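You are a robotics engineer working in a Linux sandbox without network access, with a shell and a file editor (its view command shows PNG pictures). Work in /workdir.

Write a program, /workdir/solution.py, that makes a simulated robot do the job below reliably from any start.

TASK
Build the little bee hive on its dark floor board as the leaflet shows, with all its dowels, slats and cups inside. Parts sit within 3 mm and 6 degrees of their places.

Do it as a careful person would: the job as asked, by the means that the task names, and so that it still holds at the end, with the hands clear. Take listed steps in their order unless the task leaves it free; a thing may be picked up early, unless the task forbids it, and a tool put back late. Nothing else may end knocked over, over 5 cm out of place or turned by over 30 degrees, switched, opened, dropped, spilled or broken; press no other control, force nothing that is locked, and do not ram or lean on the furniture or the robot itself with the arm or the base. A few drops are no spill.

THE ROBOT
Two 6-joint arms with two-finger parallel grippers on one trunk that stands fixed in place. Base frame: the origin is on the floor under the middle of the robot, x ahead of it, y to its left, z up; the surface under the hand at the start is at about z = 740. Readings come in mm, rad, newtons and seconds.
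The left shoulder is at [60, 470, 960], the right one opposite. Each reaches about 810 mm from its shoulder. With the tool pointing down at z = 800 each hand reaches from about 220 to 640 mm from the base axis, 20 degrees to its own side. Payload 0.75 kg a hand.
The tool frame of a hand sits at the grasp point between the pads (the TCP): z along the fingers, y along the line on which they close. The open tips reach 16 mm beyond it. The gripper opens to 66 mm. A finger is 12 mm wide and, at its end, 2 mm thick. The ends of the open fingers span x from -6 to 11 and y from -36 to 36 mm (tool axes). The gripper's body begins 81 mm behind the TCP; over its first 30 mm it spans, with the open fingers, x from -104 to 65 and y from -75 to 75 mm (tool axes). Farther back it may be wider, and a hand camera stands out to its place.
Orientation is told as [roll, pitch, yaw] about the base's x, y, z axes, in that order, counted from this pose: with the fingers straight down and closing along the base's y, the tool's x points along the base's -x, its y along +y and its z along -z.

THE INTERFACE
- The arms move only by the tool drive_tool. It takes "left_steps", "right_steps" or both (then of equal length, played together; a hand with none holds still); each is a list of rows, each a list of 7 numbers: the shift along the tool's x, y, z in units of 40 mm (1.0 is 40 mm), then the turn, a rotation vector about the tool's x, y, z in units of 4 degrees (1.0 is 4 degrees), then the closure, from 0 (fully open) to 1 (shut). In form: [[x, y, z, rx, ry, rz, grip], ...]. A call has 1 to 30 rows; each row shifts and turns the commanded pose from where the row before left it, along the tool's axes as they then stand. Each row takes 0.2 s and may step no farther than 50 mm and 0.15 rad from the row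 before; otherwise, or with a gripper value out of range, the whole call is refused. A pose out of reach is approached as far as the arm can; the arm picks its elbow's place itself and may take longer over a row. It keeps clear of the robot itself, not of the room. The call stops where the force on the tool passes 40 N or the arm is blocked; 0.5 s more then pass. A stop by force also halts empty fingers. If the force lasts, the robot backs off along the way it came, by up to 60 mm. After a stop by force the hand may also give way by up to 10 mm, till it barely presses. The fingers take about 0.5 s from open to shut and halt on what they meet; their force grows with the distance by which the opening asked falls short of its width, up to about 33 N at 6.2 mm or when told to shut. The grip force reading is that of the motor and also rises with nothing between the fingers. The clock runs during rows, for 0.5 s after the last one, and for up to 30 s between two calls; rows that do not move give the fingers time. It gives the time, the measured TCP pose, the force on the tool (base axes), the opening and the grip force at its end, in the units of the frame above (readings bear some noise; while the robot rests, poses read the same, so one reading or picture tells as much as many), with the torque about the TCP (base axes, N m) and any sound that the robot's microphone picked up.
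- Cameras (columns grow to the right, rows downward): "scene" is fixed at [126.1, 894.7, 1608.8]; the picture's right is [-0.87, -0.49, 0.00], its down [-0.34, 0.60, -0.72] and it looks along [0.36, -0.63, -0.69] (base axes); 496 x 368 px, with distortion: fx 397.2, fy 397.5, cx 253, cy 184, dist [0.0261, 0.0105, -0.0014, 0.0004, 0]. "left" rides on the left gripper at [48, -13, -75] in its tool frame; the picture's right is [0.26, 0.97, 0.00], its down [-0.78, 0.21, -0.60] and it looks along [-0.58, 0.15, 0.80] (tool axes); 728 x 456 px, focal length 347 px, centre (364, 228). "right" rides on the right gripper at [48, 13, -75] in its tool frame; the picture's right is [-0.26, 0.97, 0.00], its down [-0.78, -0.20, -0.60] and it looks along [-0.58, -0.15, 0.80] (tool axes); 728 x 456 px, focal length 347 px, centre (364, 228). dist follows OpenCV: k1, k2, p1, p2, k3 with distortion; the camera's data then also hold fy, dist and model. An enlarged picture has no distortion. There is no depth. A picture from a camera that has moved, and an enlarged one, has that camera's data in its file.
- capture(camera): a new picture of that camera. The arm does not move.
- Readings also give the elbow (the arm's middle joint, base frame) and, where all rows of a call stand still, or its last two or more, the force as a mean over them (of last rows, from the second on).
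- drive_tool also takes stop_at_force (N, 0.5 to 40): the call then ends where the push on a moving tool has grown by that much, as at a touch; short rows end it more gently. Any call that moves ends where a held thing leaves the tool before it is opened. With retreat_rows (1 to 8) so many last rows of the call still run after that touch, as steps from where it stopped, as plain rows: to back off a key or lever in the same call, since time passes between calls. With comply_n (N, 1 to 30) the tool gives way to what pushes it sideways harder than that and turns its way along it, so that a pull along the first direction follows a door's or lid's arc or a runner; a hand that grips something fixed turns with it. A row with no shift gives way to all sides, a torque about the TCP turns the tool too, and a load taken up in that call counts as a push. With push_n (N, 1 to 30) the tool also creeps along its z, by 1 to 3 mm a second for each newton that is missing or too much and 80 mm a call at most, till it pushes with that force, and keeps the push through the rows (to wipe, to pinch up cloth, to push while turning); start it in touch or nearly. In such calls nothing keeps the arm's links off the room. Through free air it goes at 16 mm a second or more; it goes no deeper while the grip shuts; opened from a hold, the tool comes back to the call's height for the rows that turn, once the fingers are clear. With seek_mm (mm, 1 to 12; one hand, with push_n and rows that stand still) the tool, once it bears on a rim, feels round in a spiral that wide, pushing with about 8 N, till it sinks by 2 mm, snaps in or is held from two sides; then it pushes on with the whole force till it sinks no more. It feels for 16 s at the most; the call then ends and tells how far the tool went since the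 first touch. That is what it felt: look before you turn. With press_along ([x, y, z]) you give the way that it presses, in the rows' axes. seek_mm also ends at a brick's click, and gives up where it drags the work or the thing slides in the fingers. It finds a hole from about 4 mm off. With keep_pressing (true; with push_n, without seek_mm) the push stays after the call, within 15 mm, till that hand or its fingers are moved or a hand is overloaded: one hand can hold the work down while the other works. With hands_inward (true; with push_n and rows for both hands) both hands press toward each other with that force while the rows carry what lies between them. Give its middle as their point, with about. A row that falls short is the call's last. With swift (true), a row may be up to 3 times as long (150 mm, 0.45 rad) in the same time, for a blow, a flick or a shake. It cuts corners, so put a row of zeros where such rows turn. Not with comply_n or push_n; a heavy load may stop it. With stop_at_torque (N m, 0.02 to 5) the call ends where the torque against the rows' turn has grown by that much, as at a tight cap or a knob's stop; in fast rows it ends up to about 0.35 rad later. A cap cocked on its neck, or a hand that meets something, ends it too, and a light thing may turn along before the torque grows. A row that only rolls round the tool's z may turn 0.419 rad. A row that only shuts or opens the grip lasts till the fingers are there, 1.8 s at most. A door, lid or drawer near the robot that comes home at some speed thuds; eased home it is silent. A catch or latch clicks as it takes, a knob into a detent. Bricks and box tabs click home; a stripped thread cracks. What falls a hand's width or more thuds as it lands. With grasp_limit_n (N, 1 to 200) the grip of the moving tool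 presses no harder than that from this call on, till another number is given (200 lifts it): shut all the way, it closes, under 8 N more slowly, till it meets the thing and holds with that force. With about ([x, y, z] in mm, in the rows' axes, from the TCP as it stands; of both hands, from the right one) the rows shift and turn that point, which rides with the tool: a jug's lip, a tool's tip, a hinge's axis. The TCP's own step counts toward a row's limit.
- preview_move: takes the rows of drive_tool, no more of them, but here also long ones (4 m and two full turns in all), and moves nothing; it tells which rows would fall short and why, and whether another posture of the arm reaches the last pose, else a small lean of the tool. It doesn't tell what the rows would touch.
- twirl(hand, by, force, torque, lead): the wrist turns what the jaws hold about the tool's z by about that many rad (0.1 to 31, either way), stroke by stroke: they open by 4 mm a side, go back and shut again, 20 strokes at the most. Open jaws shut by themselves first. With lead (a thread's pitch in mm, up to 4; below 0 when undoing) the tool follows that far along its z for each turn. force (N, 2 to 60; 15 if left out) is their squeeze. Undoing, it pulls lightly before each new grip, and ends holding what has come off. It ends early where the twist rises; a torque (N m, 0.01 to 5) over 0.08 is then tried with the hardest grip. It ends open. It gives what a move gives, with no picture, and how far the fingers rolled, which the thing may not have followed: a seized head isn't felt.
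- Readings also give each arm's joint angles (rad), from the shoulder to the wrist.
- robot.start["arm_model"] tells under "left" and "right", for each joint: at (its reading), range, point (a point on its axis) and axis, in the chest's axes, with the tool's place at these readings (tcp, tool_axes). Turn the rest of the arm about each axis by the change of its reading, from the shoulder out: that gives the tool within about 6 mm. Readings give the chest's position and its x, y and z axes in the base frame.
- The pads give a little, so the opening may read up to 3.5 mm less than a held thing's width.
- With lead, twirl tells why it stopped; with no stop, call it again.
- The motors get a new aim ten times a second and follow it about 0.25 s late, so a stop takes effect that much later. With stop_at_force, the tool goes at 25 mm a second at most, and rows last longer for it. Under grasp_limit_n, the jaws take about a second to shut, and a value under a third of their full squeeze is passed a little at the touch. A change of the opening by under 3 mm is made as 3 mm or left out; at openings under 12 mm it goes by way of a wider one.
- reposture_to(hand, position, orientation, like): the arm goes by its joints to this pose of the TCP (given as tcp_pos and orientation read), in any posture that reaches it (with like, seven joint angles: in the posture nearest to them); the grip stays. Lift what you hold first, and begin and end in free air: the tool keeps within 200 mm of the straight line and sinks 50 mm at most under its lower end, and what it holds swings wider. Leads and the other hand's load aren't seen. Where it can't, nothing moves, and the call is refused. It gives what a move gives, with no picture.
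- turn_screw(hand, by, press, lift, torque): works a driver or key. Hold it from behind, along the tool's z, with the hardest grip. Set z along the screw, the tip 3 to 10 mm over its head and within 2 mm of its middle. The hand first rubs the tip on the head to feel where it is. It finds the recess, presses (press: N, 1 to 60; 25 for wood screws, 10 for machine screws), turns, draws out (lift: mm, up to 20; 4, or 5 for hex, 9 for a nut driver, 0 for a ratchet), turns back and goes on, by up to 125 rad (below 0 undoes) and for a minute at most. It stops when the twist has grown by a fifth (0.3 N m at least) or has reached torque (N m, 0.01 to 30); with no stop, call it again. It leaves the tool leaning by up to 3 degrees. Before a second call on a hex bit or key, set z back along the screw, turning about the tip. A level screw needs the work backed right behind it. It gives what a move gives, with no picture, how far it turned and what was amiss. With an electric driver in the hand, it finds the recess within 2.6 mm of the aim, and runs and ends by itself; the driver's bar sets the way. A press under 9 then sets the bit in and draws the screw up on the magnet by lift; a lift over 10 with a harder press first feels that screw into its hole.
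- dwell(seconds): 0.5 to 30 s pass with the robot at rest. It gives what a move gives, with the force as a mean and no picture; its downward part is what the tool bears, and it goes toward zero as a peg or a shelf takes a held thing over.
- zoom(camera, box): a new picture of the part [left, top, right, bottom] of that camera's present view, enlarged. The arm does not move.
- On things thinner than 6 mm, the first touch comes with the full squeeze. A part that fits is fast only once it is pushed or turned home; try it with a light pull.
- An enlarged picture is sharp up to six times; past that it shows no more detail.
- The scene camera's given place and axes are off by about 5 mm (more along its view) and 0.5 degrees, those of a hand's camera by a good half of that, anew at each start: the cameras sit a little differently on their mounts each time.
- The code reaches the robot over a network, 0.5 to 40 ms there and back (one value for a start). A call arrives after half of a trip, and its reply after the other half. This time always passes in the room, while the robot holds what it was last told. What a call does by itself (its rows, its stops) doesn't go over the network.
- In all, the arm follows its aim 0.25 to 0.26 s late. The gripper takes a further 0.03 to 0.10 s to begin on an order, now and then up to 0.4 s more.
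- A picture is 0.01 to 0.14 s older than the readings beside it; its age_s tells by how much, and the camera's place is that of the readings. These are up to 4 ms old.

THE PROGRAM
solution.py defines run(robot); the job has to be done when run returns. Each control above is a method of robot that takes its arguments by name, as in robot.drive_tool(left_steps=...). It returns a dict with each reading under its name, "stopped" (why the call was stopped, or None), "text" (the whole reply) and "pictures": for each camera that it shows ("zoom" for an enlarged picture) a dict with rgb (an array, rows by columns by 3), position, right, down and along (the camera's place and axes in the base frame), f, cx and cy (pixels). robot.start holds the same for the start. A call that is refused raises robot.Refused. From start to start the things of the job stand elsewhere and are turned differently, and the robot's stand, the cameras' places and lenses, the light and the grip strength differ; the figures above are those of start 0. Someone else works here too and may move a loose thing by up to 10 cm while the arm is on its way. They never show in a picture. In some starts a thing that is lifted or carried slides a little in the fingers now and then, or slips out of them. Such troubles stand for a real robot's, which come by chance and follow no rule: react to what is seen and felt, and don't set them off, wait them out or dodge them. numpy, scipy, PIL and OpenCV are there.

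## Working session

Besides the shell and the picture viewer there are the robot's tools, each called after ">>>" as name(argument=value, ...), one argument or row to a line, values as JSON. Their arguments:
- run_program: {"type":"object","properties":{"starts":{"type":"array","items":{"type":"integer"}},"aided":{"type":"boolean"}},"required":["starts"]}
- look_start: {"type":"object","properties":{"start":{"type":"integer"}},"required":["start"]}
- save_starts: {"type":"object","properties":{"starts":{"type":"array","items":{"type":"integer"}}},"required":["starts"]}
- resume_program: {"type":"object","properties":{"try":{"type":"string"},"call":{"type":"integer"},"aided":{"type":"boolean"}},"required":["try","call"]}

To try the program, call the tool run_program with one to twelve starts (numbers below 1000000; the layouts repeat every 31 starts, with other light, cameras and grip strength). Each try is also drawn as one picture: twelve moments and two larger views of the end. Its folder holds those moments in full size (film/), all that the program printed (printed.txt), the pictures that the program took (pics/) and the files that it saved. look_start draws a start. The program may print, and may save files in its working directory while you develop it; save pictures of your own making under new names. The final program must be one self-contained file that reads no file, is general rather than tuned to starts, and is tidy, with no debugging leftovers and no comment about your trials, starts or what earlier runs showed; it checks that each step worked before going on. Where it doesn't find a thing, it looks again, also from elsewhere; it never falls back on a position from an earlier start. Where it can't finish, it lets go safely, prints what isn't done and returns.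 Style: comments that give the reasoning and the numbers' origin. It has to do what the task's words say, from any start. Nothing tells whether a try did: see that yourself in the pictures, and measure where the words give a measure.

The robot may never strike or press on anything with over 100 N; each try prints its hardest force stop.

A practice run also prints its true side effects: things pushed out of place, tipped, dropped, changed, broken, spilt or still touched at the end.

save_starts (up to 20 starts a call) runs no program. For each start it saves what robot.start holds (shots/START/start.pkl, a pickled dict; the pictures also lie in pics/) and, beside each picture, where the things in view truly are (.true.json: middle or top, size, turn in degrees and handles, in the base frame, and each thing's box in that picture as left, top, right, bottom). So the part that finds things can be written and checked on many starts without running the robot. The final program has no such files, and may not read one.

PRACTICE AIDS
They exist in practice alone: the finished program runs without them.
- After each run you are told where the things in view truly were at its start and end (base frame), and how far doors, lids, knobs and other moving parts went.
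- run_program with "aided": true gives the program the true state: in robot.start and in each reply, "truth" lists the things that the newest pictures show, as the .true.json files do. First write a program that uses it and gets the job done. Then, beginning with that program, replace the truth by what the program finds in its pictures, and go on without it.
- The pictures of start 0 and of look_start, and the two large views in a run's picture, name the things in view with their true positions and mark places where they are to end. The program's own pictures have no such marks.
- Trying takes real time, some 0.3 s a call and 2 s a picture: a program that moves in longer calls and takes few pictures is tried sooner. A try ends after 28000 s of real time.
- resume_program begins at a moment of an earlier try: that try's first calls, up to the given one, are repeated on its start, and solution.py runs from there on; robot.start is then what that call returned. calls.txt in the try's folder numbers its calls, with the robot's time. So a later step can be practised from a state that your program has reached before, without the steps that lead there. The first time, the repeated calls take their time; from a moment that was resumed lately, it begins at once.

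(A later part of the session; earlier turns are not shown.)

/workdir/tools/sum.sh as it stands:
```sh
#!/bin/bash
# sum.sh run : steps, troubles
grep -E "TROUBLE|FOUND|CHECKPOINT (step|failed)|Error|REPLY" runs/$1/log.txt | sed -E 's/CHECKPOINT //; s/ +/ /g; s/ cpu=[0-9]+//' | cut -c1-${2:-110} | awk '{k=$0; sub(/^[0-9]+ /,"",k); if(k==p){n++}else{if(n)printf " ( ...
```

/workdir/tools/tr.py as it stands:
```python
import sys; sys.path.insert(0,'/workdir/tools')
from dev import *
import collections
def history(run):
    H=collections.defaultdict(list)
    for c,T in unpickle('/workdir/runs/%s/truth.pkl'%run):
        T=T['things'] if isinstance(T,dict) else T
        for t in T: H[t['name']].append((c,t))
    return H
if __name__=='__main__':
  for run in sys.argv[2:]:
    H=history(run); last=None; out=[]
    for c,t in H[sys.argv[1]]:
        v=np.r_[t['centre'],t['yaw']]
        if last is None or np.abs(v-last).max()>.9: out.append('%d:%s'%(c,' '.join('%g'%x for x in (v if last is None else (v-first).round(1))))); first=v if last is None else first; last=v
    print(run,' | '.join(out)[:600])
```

>>> run_program(
  starts=[41,42,46,50,35,45,62,65,69,75,78,79],
  aided=true,
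)

```text
start 41: the program ran to its end; ended at 1504 s after 866 calls; force stops 0; side effects: none; picture: runs/029_start41/film.png
truly, at the start (base frame, mm): nest box middle [686.0, 355.0, 770.0], turned 87.0 degrees; brood box middle [603.0, 601.0, 765.0], turned -170.0 degrees; honey box middle [701.0, -116.0, 762.0], turned 3.0 degrees; hive lid middle [627.0, -368.0, 759.0], turned -124.0 degrees; hive dowel middle [393.0, 477.0, 755.0], turned 79.0 degrees; hive dowel middle [447.0, 525.0, 755.0], turned 70.0 degrees; hive dowel middle [547.0, 255.0, 755.0], turned 14.0 degrees; hive dowel middle [383.0, 391.0, 755.0], turned 72.0 degrees; hive dowel middle [556.0, 315.0, 755.0], turned 163.0 degrees; hive dowel middle [422.0, 112.0, 755.0], turned -137.0 degrees; entrance plate middle [532.0, 437.0, 765.0], turned -117.0 degrees; bamboo slat middle [504.0, -41.0, 756.0], turned -74.0 degrees; bamboo slat middle [515.0, -80.0, 756.0], turned -74.0 degrees; bamboo slat middle [527.0, -120.0, 756.0], turned -74.0 degrees; feeder cup middle [478.0, -239.0, 753.0], turned 98.0 degrees; feeder cup middle [404.0, -191.0, 753.0], turned -161.0 degrees
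truly, at the end (base frame, mm): nest box middle [593.0, 122.0, 800.0], turned -90.0 degrees; brood box middle [598.0, 121.0, 855.0], turned -90.0 degrees; honey box middle [384.0, 24.0, 767.0], turned -9.0 degrees; hive lid middle [627.0, -368.0, 759.0], turned -124.0 degrees; hive dowel middle [554.0, 191.0, 881.0], turned -153.0 degrees; hive dowel middle [553.0, 51.0, 881.0], turned -48.0 degrees; entrance plate middle [506.0, 122.0, 799.0], turned -90.0 degrees; bamboo slat middle [598.0, 86.0, 825.0], turned 90.0 degrees; bamboo slat middle [597.0, 122.0, 825.0], turned 90.0 degrees; bamboo slat middle [598.0, 158.0, 825.0], turned 90.0 degrees; feeder cup middle [478.0, -239.0, 753.0], turned 98.0 degrees; feeder cup middle [404.0, -191.0, 753.0], turned -161.0 degrees; vent bung middle [482.0, 468.0, 754.0], turned 160.0 degrees
Stopped, as something isn't where it was.  Not done: honey on the brood, cup on the honey, cup on the honey, lid on the honey, bung on the lid, squaring up the stack.

start 42: the program ran to its end; ended at 1061 s after 691 calls; force stops 0; side effects: none; picture: runs/029_start42/film.png
truly, at the start (base frame, mm): nest box middle [579.0, 261.0, 770.0], turned -173.0 degrees; brood box middle [555.0, 483.0, 765.0], turned 169.0 degrees; honey box middle [578.0, -190.0, 762.0], turned 99.0 degrees; hive lid middle [618.0, -478.0, 759.0], turned 124.0 degrees; hive dowel middle [396.0, 396.0, 755.0], turned -25.0 degrees; hive dowel middle [391.0, 342.0, 755.0], turned 172.0 degrees; hive dowel middle [274.0, 406.0, 755.0], turned 80.0 degrees; hive dowel middle [428.0, 372.0, 755.0], turned -14.0 degrees; hive dowel middle [437.0, 212.0, 755.0], turned -141.0 degrees; hive dowel middle [324.0, 75.0, 755.0],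 turned -142.0 degrees; entrance plate middle [393.0, 444.0, 765.0], turned 1.0 degrees; bamboo slat middle [367.0, -148.0, 756.0], turned -84.0 degrees; bamboo slat middle [372.0, -189.0, 756.0], turned -84.0 degrees; bamboo slat middle [376.0, -230.0, 756.0], turned -84.0 degrees; feeder cup middle [300.0, 23.0, 753.0], turned -96.0 degrees; feeder cup middle [481.0, -316.0, 753.0], turned -120.0 degrees
truly, at the end (base frame, mm): nest box middle [495.0, 19.0, 800.0], turned -90.0 degrees; brood box middle [499.0, 19.0, 855.0], turned -90.0 degrees; honey box middle [499.0, 19.0, 902.0], turned -91.0 degrees; hive lid middle [499.0, 19.0, 939.0], turned -91.0 degrees; entrance plate middle [408.0, 19.0, 799.0], turned -90.0 degrees; vent bung middle [500.0, 19.0, 941.0], turned 36.0 degrees
The hive is built.

start 46: the program ran to its end; ended at 1342 s after 918 calls; force stops 0; side effects: none; picture: runs/029_start46/film.png
truly, at the start (base frame, mm): nest box middle [572.0, 182.0, 770.0], turned 8.0 degrees; brood box middle [607.0, 425.0, 765.0], turned 171.0 degrees; honey box middle [607.0, -310.0, 762.0], turned -9.0 degrees; hive lid middle [587.0, -525.0, 759.0], turned 93.0 degrees; hive dowel middle [353.0, 278.0, 755.0], turned 68.0 degrees; hive dowel middle [342.0, 161.0, 755.0], turned -24.0 degrees; hive dowel middle [325.0, 46.0, 755.0], turned -57.0 degrees; hive dowel middle [364.0, -75.0, 755.0], turned -106.0 degrees; hive dowel middle [320.0, 365.0, 755.0], turned 156.0 degrees; hive dowel middle [354.0, 367.0, 755.0], turned -145.0 degrees; entrance plate middle [383.0, 36.0, 765.0], turned 171.0 degrees; bamboo slat middle [407.0, -233.0, 756.0], turned -85.0 degrees; bamboo slat middle [411.0, -274.0, 756.0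], turned -85.0 degrees; bamboo slat middle [415.0, -315.0, 756.0], turned -85.0 degrees; feeder cup middle [446.0, -463.0, 753.0], turned 53.0 degrees; feeder cup middle [378.0, -485.0, 753.0], turned -99.0 degrees
truly, at the end (base frame, mm): nest box middle [544.0, -32.0, 800.0], turned -90.0 degrees; brood box middle [550.0, -32.0, 855.0], turned -90.0 degrees; honey box middle [549.0, -31.0, 902.0], turned -90.0 degrees; hive lid middle [549.0, -31.0, 939.0], turned 90.0 degrees; entrance plate middle [458.0, -33.0, 799.0], turned -90.0 degrees; vent bung middle [549.0, -31.0, 941.0], turned -39.0 degrees
The hive is built.

start 50: the program ran to its end; ended at 1103 s after 697 calls; force stops 0; side effects: none; picture: runs/029_start50/film.png
truly, at the start (base frame, mm): nest box middle [577.0, 310.0, 770.0], turned -91.0 degrees; brood box middle [455.0, 497.0, 765.0], turned 88.0 degrees; honey box middle [611.0, -164.0, 762.0], turned -94.0 degrees; hive lid middle [570.0, -426.0, 759.0], turned 26.0 degrees; hive dowel middle [599.0, 512.0, 755.0], turned -80.0 degrees; hive dowel middle [338.0, 354.0, 755.0], turned -142.0 degrees; hive dowel middle [413.0, 393.0, 755.0], turned 6.0 degrees; hive dowel middle [351.0, 166.0, 755.0], turned 57.0 degrees; hive dowel middle [358.0, 81.0, 755.0], turned 126.0 degrees; hive dowel middle [348.0, 236.0, 755.0], turned -51.0 degrees; entrance plate middle [376.0, 34.0, 765.0], turned 16.0 degrees; bamboo slat middle [433.0, -74.0, 756.0], turned -94.0 degrees; bamboo slat middle [430.0, -116.0, 756.0], turned -94.0 degrees; bamboo slat middle [427.0, -157.0, 756.0], turned -94.0 degrees; feeder cup middle [330.0, -293.0, 753.0], turned 46.0 degrees; feeder cup middle [469.0, -248.0,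 753.0], turned 115.0 degrees
truly, at the end (base frame, mm): nest box middle [543.0, 70.0, 800.0], turned -90.0 degrees; brood box middle [548.0, 70.0, 855.0], turned -90.0 degrees; honey box middle [549.0, 71.0, 902.0], turned -90.0 degrees; hive lid middle [548.0, 70.0, 939.0], turned 90.0 degrees; entrance plate middle [457.0, 71.0, 799.0], turned -90.0 degrees; vent bung middle [549.0, 70.0, 941.0], turned 129.0 degrees
The hive is built.

start 35: the program ran to its end; ended at 1776 s after 1126 calls; force stops 0; side effects: none; picture: runs/029_start35/film.png
truly, at the start (base frame, mm): nest box middle [618.0, 181.0, 770.0], turned -85.0 degrees; brood box middle [560.0, 429.0, 765.0], turned 142.0 degrees; honey box middle [742.0, -234.0, 762.0], turned 6.0 degrees; hive lid middle [642.0, -491.0, 759.0], turned 154.0 degrees; hive dowel middle [356.0, 24.0, 755.0], turned 127.0 degrees; hive dowel middle [330.0, 270.0, 755.0], turned -101.0 degrees; hive dowel middle [361.0, 340.0, 755.0], turned -43.0 degrees; hive dowel middle [303.0, -25.0, 755.0], turned 118.0 degrees; hive dowel middle [504.0, 263.0, 755.0], turned 34.0 degrees; hive dowel middle [319.0, 441.0, 755.0], turned 2.0 degrees; entrance plate middle [370.0, -113.0, 765.0], turned 55.0 degrees; bamboo slat middle [419.0, -202.0, 756.0], turned -58.0 degrees; bamboo slat middle [441.0, -237.0, 756.0], turned -58.0 degrees; bamboo slat middle [463.0, -272.0, 756.0], turned -58.0 degrees; feeder cup middle [485.0, -353.0, 753.0], turned 126.0 degrees; feeder cup middle [307.0, -273.0, 753.0], turned -107.0 degrees
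truly, at the end (base frame, mm): nest box middle [545.0, -30.0, 800.0], turned -91.0 degrees; brood box middle [551.0, -31.0, 855.0], turned -90.0 degrees; honey box middle [550.0, -30.0, 902.0], turned -90.0 degrees; hive lid middle [549.0, -31.0, 939.0], turned -90.0 degrees; entrance plate middle [459.0, -30.0, 799.0], turned -91.0 degrees; vent bung middle [550.0, -31.0, 941.0], turned -40.0 degrees
The hive is built.

start 45: the program ran to its end; ended at 1967 s after 1145 calls; force stops 0; side effects: none; picture: runs/029_start45/film.png
truly, at the start (base frame, mm): nest box middle [612.0, 330.0, 770.0], turned -91.0 degrees; brood box middle [515.0, 593.0, 765.0], turned -66.0 degrees; honey box middle [676.0, -154.0, 762.0], turned -75.0 degrees; hive lid middle [552.0, -460.0, 759.0], turned -80.0 degrees; hive dowel middle [328.0, 76.0, 755.0], turned -25.0 degrees; hive dowel middle [569.0, 226.0, 755.0], turned -4.0 degrees; hive dowel middle [507.0, 215.0, 755.0], turned 64.0 degrees; hive dowel middle [315.0, 447.0, 755.0], turned 170.0 degrees; hive dowel middle [417.0, 29.0, 755.0], turned 142.0 degrees; entrance plate middle [332.0, 320.0, 765.0], turned 47.0 degrees; bamboo slat middle [490.0, -134.0, 756.0], turned -104.0 degrees; bamboo slat middle [480.0, -174.0, 756.0], turned -104.0 degrees; bamboo slat middle [470.0, -214.0, 756.0], turned -104.0 degrees; feeder cup middle [330.0, -322.0, 753.0], turned 135.0 degrees; feeder cup middle [355.0, -267.0, 753.0], turned 0.0 degrees; vent bung middle [392.0, 149.0, 754.0], turned 63.0 degrees
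truly, at the end (base frame, mm): nest box middle [544.0, 72.0, 800.0], turned -90.0 degrees; brood box middle [548.0, 71.0, 855.0], turned -89.0 degrees; honey box middle [549.0, 72.0, 902.0], turned -90.0 degrees; hive lid middle [548.0, 71.0, 939.0], turned -90.0 degrees; entrance plate middle [458.0, 71.0, 799.0], turned -90.0 degrees; vent bung middle [549.0, 71.0, 941.0], turned 5.0 degrees
The hive is built.

start 62: the program ran to its end; ended at 1092 s after 709 calls; force stops 0; side effects: none; picture: runs/029_start62/film.png
truly, at the start (base frame, mm): nest box middle [560.0, 358.0, 770.0], turned -83.0 degrees; brood box middle [562.0, 583.0, 765.0], turned 46.0 degrees; honey box middle [553.0, -85.0, 762.0], turned -94.0 degrees; hive lid middle [664.0, -291.0, 759.0], turned 109.0 degrees; hive dowel middle [295.0, 409.0, 755.0], turned 66.0 degrees; hive dowel middle [354.0, 120.0, 755.0], turned -124.0 degrees; hive dowel middle [282.0, 331.0, 755.0], turned 144.0 degrees; hive dowel middle [328.0, 192.0, 755.0], turned 146.0 degrees; hive dowel middle [673.0, 140.0, 755.0], turned 144.0 degrees; hive dowel middle [423.0, 298.0, 755.0], turned -6.0 degrees; entrance plate middle [350.0, 462.0, 765.0], turned 173.0 degrees; bamboo slat middle [368.0, -52.0, 756.0], turned -93.0 degrees; bamboo slat middle [366.0, -93.0, 756.0], turned -93.0 degrees; bamboo slat middle [364.0, -134.0, 756.0], turned -93.0 degrees; feeder cup middle [438.0, -220.0, 753.0], turned -124.0 degrees; feeder cup middle [343.0, -224.0, 753.0], turned 143.0 degrees
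truly, at the end (base frame, mm): nest box middle [494.0, 120.0, 800.0], turned -90.0 degrees; brood box middle [499.0, 120.0, 855.0], turned -90.0 degrees; honey box middle [500.0, 119.0, 902.0], turned -90.0 degrees; hive lid middle [500.0, 119.0, 939.0], turned 89.0 degrees; entrance plate middle [408.0, 121.0, 799.0], turned -90.0 degrees; vent bung middle [501.0, 119.0, 941.0], turned 100.0 degrees
The hive is built.

start 65: the program ran to its end; ended at 2246 s after 1331 calls; force stops 0; side effects: none; picture: runs/029_start65/film.png
truly, at the start (base frame, mm): nest box middle [611.0, 231.0, 770.0], turned -5.0 degrees; brood box middle [569.0, 453.0, 765.0], turned 158.0 degrees; honey box middle [582.0, -189.0, 762.0], turned -94.0 degrees; hive lid middle [626.0, -421.0, 759.0], turned -67.0 degrees; hive dowel middle [327.0, 342.0, 755.0], turned -167.0 degrees; hive dowel middle [357.0, 340.0, 755.0], turned 132.0 degrees; hive dowel middle [413.0, 98.0, 755.0], turned 21.0 degrees; hive dowel middle [425.0, 424.0, 755.0], turned 41.0 degrees; hive dowel middle [336.0, 261.0, 755.0], turned 129.0 degrees; hive dowel middle [311.0, -75.0, 755.0], turned 179.0 degrees; entrance plate middle [410.0, 353.0, 765.0], turned 0.0 degrees; bamboo slat middle [408.0, -149.0, 756.0], turned -105.0 degrees; bamboo slat middle [397.0, -188.0, 756.0], turned -105.0 degrees; bamboo slat middle [386.0, -228.0, 756.0], turned -105.0 degrees; feeder cup middle [461.0, -415.0, 753.0], turned 97.0 degrees; feeder cup middle [465.0, -319.0, 753.0], turned 55.0 degrees
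truly, at the end (base frame, mm): nest box middle [541.0, 18.0, 800.0], turned -90.0 degrees; brood box middle [547.0, 19.0, 855.0], turned -90.0 degrees; honey box middle [546.0, 19.0, 902.0], turned -90.0 degrees; hive lid middle [546.0, 19.0, 939.0], turned -90.0 degrees; entrance plate middle [455.0, 18.0, 799.0], turned -90.0 degrees; vent bung middle [546.0, 19.0, 941.0], turned 102.0 degrees
The hive is built.

start 69: the program ran to its end; ended at 1131 s after 714 calls; force stops 0; side effects: none; picture: runs/029_start69/film.png
truly, at the start (base frame, mm): nest box middle [635.0, 286.0, 770.0], turned 168.0 degrees; brood box middle [519.0, 530.0, 765.0], turned -149.0 degrees; honey box middle [593.0, -166.0, 762.0], turned -6.0 degrees; hive lid middle [567.0, -437.0, 759.0], turned 69.0 degrees; hive dowel middle [351.0, 323.0, 755.0], turned 85.0 degrees; hive dowel middle [345.0, 385.0, 755.0], turned -141.0 degrees; hive dowel middle [322.0, 526.0, 755.0], turned -135.0 degrees; hive dowel middle [408.0, 152.0, 755.0], turned 142.0 degrees; hive dowel middle [391.0, 53.0, 755.0], turned -104.0 degrees; hive dowel middle [503.0, 244.0, 755.0], turned 158.0 degrees; entrance plate middle [338.0, 68.0, 765.0], turned 53.0 degrees; bamboo slat middle [405.0, -79.0, 756.0], turned -90.0 degrees; bamboo slat middle [405.0, -120.0, 756.0], turned -90.0 degrees; bamboo slat middle [405.0, -161.0, 756.0], turned -90.0 degrees; feeder cup middle [420.0, -324.0, 753.0], turned 59.0 degrees; feeder cup middle [421.0, -260.0, 753.0], turned 94.0 degrees
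truly, at the end (base frame, mm): nest box middle [544.0, 69.0, 800.0], turned -90.0 degrees; brood box middle [551.0, 70.0, 855.0], turned -90.0 degrees; honey box middle [550.0, 70.0, 902.0], turned -90.0 degrees; hive lid middle [549.0, 71.0, 939.0], turned 90.0 degrees; entrance plate middle [458.0, 70.0, 799.0], turned -90.0 degrees; vent bung middle [549.0, 71.0, 941.0], turned 139.0 degrees
The hive is built.

start 75: the program ran to its end; ended at 1074 s after 680 calls; force stops 0; side effects: none; picture: runs/029_start75/film.png
truly, at the start (base frame, mm): nest box middle [598.0, 238.0, 770.0], turned -87.0 degrees; brood box middle [498.0, 522.0, 765.0], turned 111.0 degrees; honey box middle [561.0, -207.0, 762.0], turned 77.0 degrees; hive lid middle [509.0, -464.0, 759.0], turned -135.0 degrees; hive dowel middle [342.0, 90.0, 755.0], turned 15.0 degrees; hive dowel middle [300.0, 66.0, 755.0], turned -102.0 degrees; hive dowel middle [357.0, 440.0, 755.0], turned -9.0 degrees; hive dowel middle [338.0, 395.0, 755.0], turned -101.0 degrees; hive dowel middle [358.0, -65.0, 755.0], turned 39.0 degrees; hive dowel middle [431.0, 373.0, 755.0], turned 85.0 degrees; entrance plate middle [285.0, 234.0, 765.0], turned -35.0 degrees; bamboo slat middle [350.0, -130.0, 756.0], turned -94.0 degrees; bamboo slat middle [347.0, -171.0, 756.0], turned -94.0 degrees; bamboo slat middle [345.0, -213.0, 756.0], turned -94.0 degrees; feeder cup middle [283.0, -370.0, 753.0], turned 89.0 degrees; feeder cup middle [345.0, 38.0, 753.0], turned -128.0 degrees
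truly, at the end (base frame, mm): nest box middle [495.0, 19.0, 800.0], turned -90.0 degrees; brood box middle [499.0, 19.0, 855.0], turned -90.0 degrees; honey box middle [500.0, 20.0, 902.0], turned -90.0 degrees; hive lid middle [499.0, 21.0, 939.0], turned -90.0 degrees; entrance plate middle [409.0, 20.0, 799.0], turned -90.0 degrees; vent bung middle [500.0, 20.0, 941.0], turned 165.0 degrees
The hive is built.

start 78: the program ran to its end; ended at 1788 s after 1115 calls; force stops 0; side effects: none; picture: runs/029_start78/film.png
truly, at the start (base frame, mm): nest box middle [565.0, 316.0, 770.0], turned -1.0 degrees; brood box middle [579.0, 543.0, 765.0], turned 93.0 degrees; honey box middle [663.0, -145.0, 762.0], turned -8.0 degrees; hive lid middle [609.0, -380.0, 759.0], turned 126.0 degrees; hive dowel middle [315.0, 484.0, 755.0], turned 152.0 degrees; hive dowel middle [327.0, 343.0, 755.0], turned -17.0 degrees; hive dowel middle [385.0, 133.0, 755.0], turned -13.0 degrees; hive dowel middle [342.0, 256.0, 755.0], turned -38.0 degrees; hive dowel middle [489.0, -57.0, 755.0], turned 126.0 degrees; hive dowel middle [309.0, 282.0, 755.0], turned 62.0 degrees; entrance plate middle [331.0, 200.0, 765.0], turned -147.0 degrees; bamboo slat middle [379.0, -105.0, 756.0], turned -89.0 degrees; bamboo slat middle [380.0, -147.0, 756.0], turned -89.0 degrees; bamboo slat middle [380.0, -188.0, 756.0], turned -89.0 degrees; feeder cup middle [505.0, -141.0, 753.0], turned -170.0 degrees; feeder cup middle [457.0, -290.0, 753.0], turned -163.0 degrees
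truly, at the end (base frame, mm): nest box middle [546.0, 70.0, 800.0], turned -91.0 degrees; brood box middle [552.0, 70.0, 855.0], turned -91.0 degrees; honey box middle [551.0, 68.0, 902.0], turned -90.0 degrees; hive lid middle [551.0, 69.0, 939.0], turned -90.0 degrees; entrance plate middle [460.0, 70.0, 799.0], turned -91.0 degrees; vent bung middle [551.0, 69.0, 941.0], turned 46.0 degrees
The hive is built.

start 79: the program ran to its end; ended at 1056 s after 676 calls; force stops 0; side effects: none; picture: runs/029_start79/film.png
truly, at the start (base frame, mm): nest box middle [566.0, 412.0, 770.0], turned 179.0 degrees; brood box middle [537.0, 670.0, 765.0], turned -158.0 degrees; honey box middle [547.0, -36.0, 762.0], turned -92.0 degrees; hive lid middle [579.0, -280.0, 759.0], turned 9.0 degrees; hive dowel middle [331.0, 489.0, 755.0], turned -86.0 degrees; hive dowel middle [508.0, 293.0, 755.0], turned -156.0 degrees; hive dowel middle [656.0, 545.0, 755.0], turned -89.0 degrees; hive dowel middle [358.0, 571.0, 755.0], turned -118.0 degrees; hive dowel middle [287.0, 177.0, 755.0], turned -119.0 degrees; entrance plate middle [302.0, 314.0, 765.0], turned 117.0 degrees; bamboo slat middle [360.0, 8.0, 756.0], turned -80.0 degrees; bamboo slat middle [367.0, -33.0, 756.0], turned -80.0 degrees; bamboo slat middle [374.0, -74.0, 756.0], turned -80.0 degrees; feeder cup middle [343.0, 153.0, 753.0], turned 175.0 degrees; feeder cup middle [284.0, -158.0, 753.0], turned 158.0 degrees; vent bung middle [281.0, 612.0, 754.0], turned 60.0 degrees
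truly, at the end (base frame, mm): nest box middle [495.0, 171.0, 800.0], turned -90.0 degrees; brood box middle [501.0, 170.0, 855.0], turned -90.0 degrees; honey box middle [500.0, 171.0, 902.0], turned -90.0 degrees; hive lid middle [500.0, 170.0, 939.0], turned -90.0 degrees; entrance plate middle [408.0, 172.0, 799.0], turned -90.0 degrees; vent bung middle [500.0, 170.0, 941.0], turned -86.0 degrees
The hive is built.
```

```bash
cd /workdir; python3 tools/score.py $(ls runs | grep ^029 | grep -v start41) | sed 's/bung MISSING//'; for s in 41 46 35 45 65 78; do echo "== $s"; tools/sum.sh 029_start$s 90 | grep -v REPLY; done
```

```text
029_start35    worst 99.0 | do1.2 do0.7 ne0.1 pl0.5 sl0.0 sl0.0 sl1.4 do0.7 do1.2 br1.4 do0.7 do1.2 ho0.0 cu1.0 cu2.2 li1.7 
029_start42    worst 3.6 | do1.6 do1.2 ne1.0 pl1.8 sl0.0 sl1.0 sl1.0 do1.6 do1.6 br1.4 do2.3 do1.6 ho1.4 cu1.0 cu3.6 li1.7 bu1.1
029_start45    worst 3.4 | do1.2 do1.7 ne1.2 pl1.2 sl2.0 sl1.2 sl2.7 do1.2 do1.0 br1.8 do1.9 do1.9 ho1.3 cu3.4 cu2.7 li2.0 bu0.9
029_start46    worst 3.7 | do2.3 do2.3 ne2.2 pl3.4 sl2.2 sl2.8 sl2.0 do2.1 do3.7 br2.0 do2.1 do2.3 ho1.4 cu1.0 cu2.2 li1.7 bu1.5
029_start50    worst 2.7 | do1.0 do1.0 ne1.8 pl2.5 sl1.2 sl1.8 sl1.8 do2.1 do2.1 br1.8 do1.9 do1.4 ho1.2 cu2.7 cu2.7 li2.0 bu0.9
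029_start62    worst 2.2 | do1.2 do0.7 ne1.0 pl1.8 sl1.4 sl1.4 sl2.2 do1.2 do0.7 br1.0 do1.2 do1.2 ho1.0 cu1.0 cu1.0 li1.4 bu1.5
029_start65    worst 99.0 | do3.7 do3.7 ne4.5 pl4.9 sl5.0 sl5.0 sl4.5 do4.5 do3.7 br3.2 do4.5 do3.2 ho4.1 cu5.1 cu4.0 li4.2 
029_start69    worst 99.0 | do1.2 do0.7 ne1.4 pl1.5 sl1.4 sl1.4 sl1.0 do0.7 do0.7/3° br1.0 do1.2 do0.7 ho0.0 cu1.0 cu1.4 li1.7 
029_start75    worst 99.0 | do0.7 do1.2 ne1.0 pl0.5 sl1.0 sl0.0 sl1.4 do1.2 do1.2 br1.4 do0.7 do0.7 ho0.0 cu1.0 cu0.0 li1.7 
029_start78    worst 3.2 | do0.7 do1.2 ne1.0 pl0.5 sl2.2 sl1.0 sl0.0 do1.6 do3.1 br2.0 do1.6 do3.2 ho2.2 cu1.0 cu1.4 li1.7 bu1.5
029_start79    worst 2.7 | do0.7 do0.7 ne1.0 pl2.7 sl1.0 sl0.8 sl1.6 do1.2 do1.2 br0.8 do0.7 do1.4 ho1.0 cu1.0 cu1.2 li1.0 bu0.6
== 41
 | 101 step 0 | 125 step 1 | 178 step 2 | 211 step 3 | 260 step 4
286 TROUBLE the slat isn't between the fingers
294 FOUND slat [ 8.6 -57.0 0.1 0.0 -0.0 0.4]
304 TROUBLE the left arm was stopped: stopped in row 14 (left hand): the held thing left t
312 FOUND slat [-17.8 -13.3 -0.0 -0.0 -0.0 161.3] | 344 step 5 | 396 step 6 | 421 step 7 | 445 step 8 | 513 step 9 | 540 step 10 | 564 step 11
593 TROUBLE the left arm was stopped: stopped in row 7 (left hand): the held thing left th
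671 TROUBLE something isn't where it was
== 46
 | 94 step 0 | 120 step 1 | 146 step 2 | 173 step 3 | 205 step 4 | 237 step 5 | 262 step 6 | 287 step 7 | 313 step 8 | 371 step 9 | 397 step 10 | 421 step 11 | 466 step 12 | 491 step 13 | 515 step 14 | 775 step 15 | 801 step 16
== 35
 | 94 step 0 | 120 step 1 | 145 step 2 | 173 step 3 | 221 step 4 | 269 step 5 | 303 step 6 | 327 step 7 | 352 step 8 | 435 step 9 | 462 step 10 | 486 step 11 | 538 step 12
602 TROUBLE the cup doesn't go in
617 FOUND cup [ 1.7 0.4 0.0 0.0 0.0 -125.3]
680 TROUBLE the cup doesn't go in
681 TROUBLE there is no room to set the cup down (x2)
698 FOUND cup [ 0.9 1.3 0.0 -0.0 0.0 56.8]
768 TROUBLE the cup doesn't go in
783 FOUND cup [-1.6 -0.3 0.0 0.0 0.0 89.9] | 809 step 13 | 833 step 14 | 1025 step 15
1039 TROUBLE the bung isn't in the hand as it was taken (x2)
1054 FOUND bung [ 0.5 -1.9 -0.0 -0.0 -0.0 123.0] | 1079 step 16
== 45
 | 96 step 0 | 120 step 1 | 157 step 2 | 191 step 3 | 242 step 4 | 294 step 5 | 319 step 6 | 344 step 7 | 368 step 8 | 437 step 9 | 462 step 10 | 486 step 11 | 542 step 12
630 TROUBLE the cup doesn't go in
645 FOUND cup [ -0.7 0.7 0.0 -0.0 -0.0 -133.3]
714 TROUBLE the cup doesn't go in
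728 FOUND cup [-0.4 1.0 0.0 -0.0 0.0 46.3] | 752 step 13 | 797 step 14 | 1049 step 15 | 1074 step 16
== 65
 | 100 step 0 | 126 step 1 | 150 step 2 | 175 step 3 | 227 step 4 | 261 step 5 | 293 step 6 | 321 step 7 | 349 step 8 | 427 step 9 | 452 step 10 | 478 step 11 | 505 step 12 | 553 step 13
645 TROUBLE the cup doesn't go in
660 FOUND cup [ 2.1 -3.0 0.0 -0.0 -0.0 -146.5]
731 TROUBLE the cup doesn't go in
747 FOUND cup [ -2.1 -1.1 0.0 -0.0 -0.0 -98.4]
818 TROUBLE the cup doesn't go in
834 FOUND cup [-1.6 -1.1 0.0 -0.0 0.0 3.5]
895 TROUBLE the cup doesn't go in
910 FOUND cup [ -0.6 0.6 0.0 -0.0 0.0 146.8]
984 TROUBLE the cup doesn't go in
999 FOUND cup [ -1.1 -0.9 0.0 -0.0 -0.0 -74.1] | 1044 step 14 | 1181 step 15 | 1208 step 16
== 78
 | 98 step 0 | 124 step 1
157 TROUBLE the nest isn't in the hand as it was taken
171 FOUND nest [ 3.7 2.7 0.0 0.0 0.0 89.2]
181 TROUBLE something isn't where it was
251 TROUBLE the nest doesn't go in
266 FOUND nest [ 1.4 -0.3 0.0 -0.1 -0.0 -89.7] | 292 step 2 | 317 step 3 | 374 step 4 | 431 step 5 | 464 step 6 | 490 step 7 | 521 step 8 | 595 step 9 | 620 step 10 | 645 step 11 | 728 step 12 | 773 step 13
799 TROUBLE the cup isn't between the fingers
807 FOUND cup [-14.4 75.5 -0.0 -0.0 -0.0 95.6] | 833 step 14
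948 TROUBLE the lid isn't in the hand as it was taken
963 FOUND lid [-0.1 0.2 -0.0 0.0 -0.1 0.3] | 992 step 15 | 1017 step 16
```

```bash
cd /workdir && ls && ls runs 2>/dev/null | tail -20; wc -l src/*; cat tools/sum.sh tools/nl.sh tools/job_dev.py
```

```text
final.py
old
pics
runs
shots
solution.py
src
start0
tools
view
024_start14
025_start3
026_start3
027_start32
027_start37
027_start40
027_start49
028_start39
029_start35
029_start41
029_start42
029_start45
029_start46
029_start50
029_start62
029_start65
029_start69
029_start75
029_start78
029_start79
   111 src/a_base.py
    90 src/b_belief.py
   243 src/c_shapes.py
   218 src/d_vision.py
    88 src/e_hunt.py
   336 src/f_arm.py
   148 src/g_bench.py
   256 src/h_plan.py
   277 src/i_skills.py
   369 src/j_job.py
  2136 total
#!/bin/bash
# sum.sh run : steps, troubles
grep -E "TROUBLE|FOUND|CHECKPOINT (step|failed)|Error|REPLY" runs/$1/log.txt | sed -E 's/CHECKPOINT //; s/ +/ /g; s/ cpu=[0-9]+//' | cut -c1-${2:-110} | awk '{k=$0; sub(/^[0-9]+ /,"",k); if(k==p){n++}else{if(n)printf " (x%d)",n+1; printf "%s%s",(k~/^step/?" | ":"\n"),$0; n=0}; p=k} END{print ""}' | sed -E 's/ t=[0-9]+//g'
#!/bin/bash
grep -E "MISFIT|NUDGE| start | now |TROUBLE|Error" -B1 runs/$1/log.txt | grep -E "MISFIT|NUDGE| start | now |TROUBLE|Error|push" | cut -c1-130 | head -${2:-60}
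for n in "hive floor" "nest box" "brood box" "honey box" "hive lid"; do python3 tools/tr.py "$n" $1 | sed -E "s/^[^ ]+/$n/"; done
import sys; sys.path.insert(0,'/workdir/tools')
from dev import *
import traceback
def run(robot):
    try:
        hv.run(setup(robot))
    except Exception:
        note(traceback.format_exc())
```

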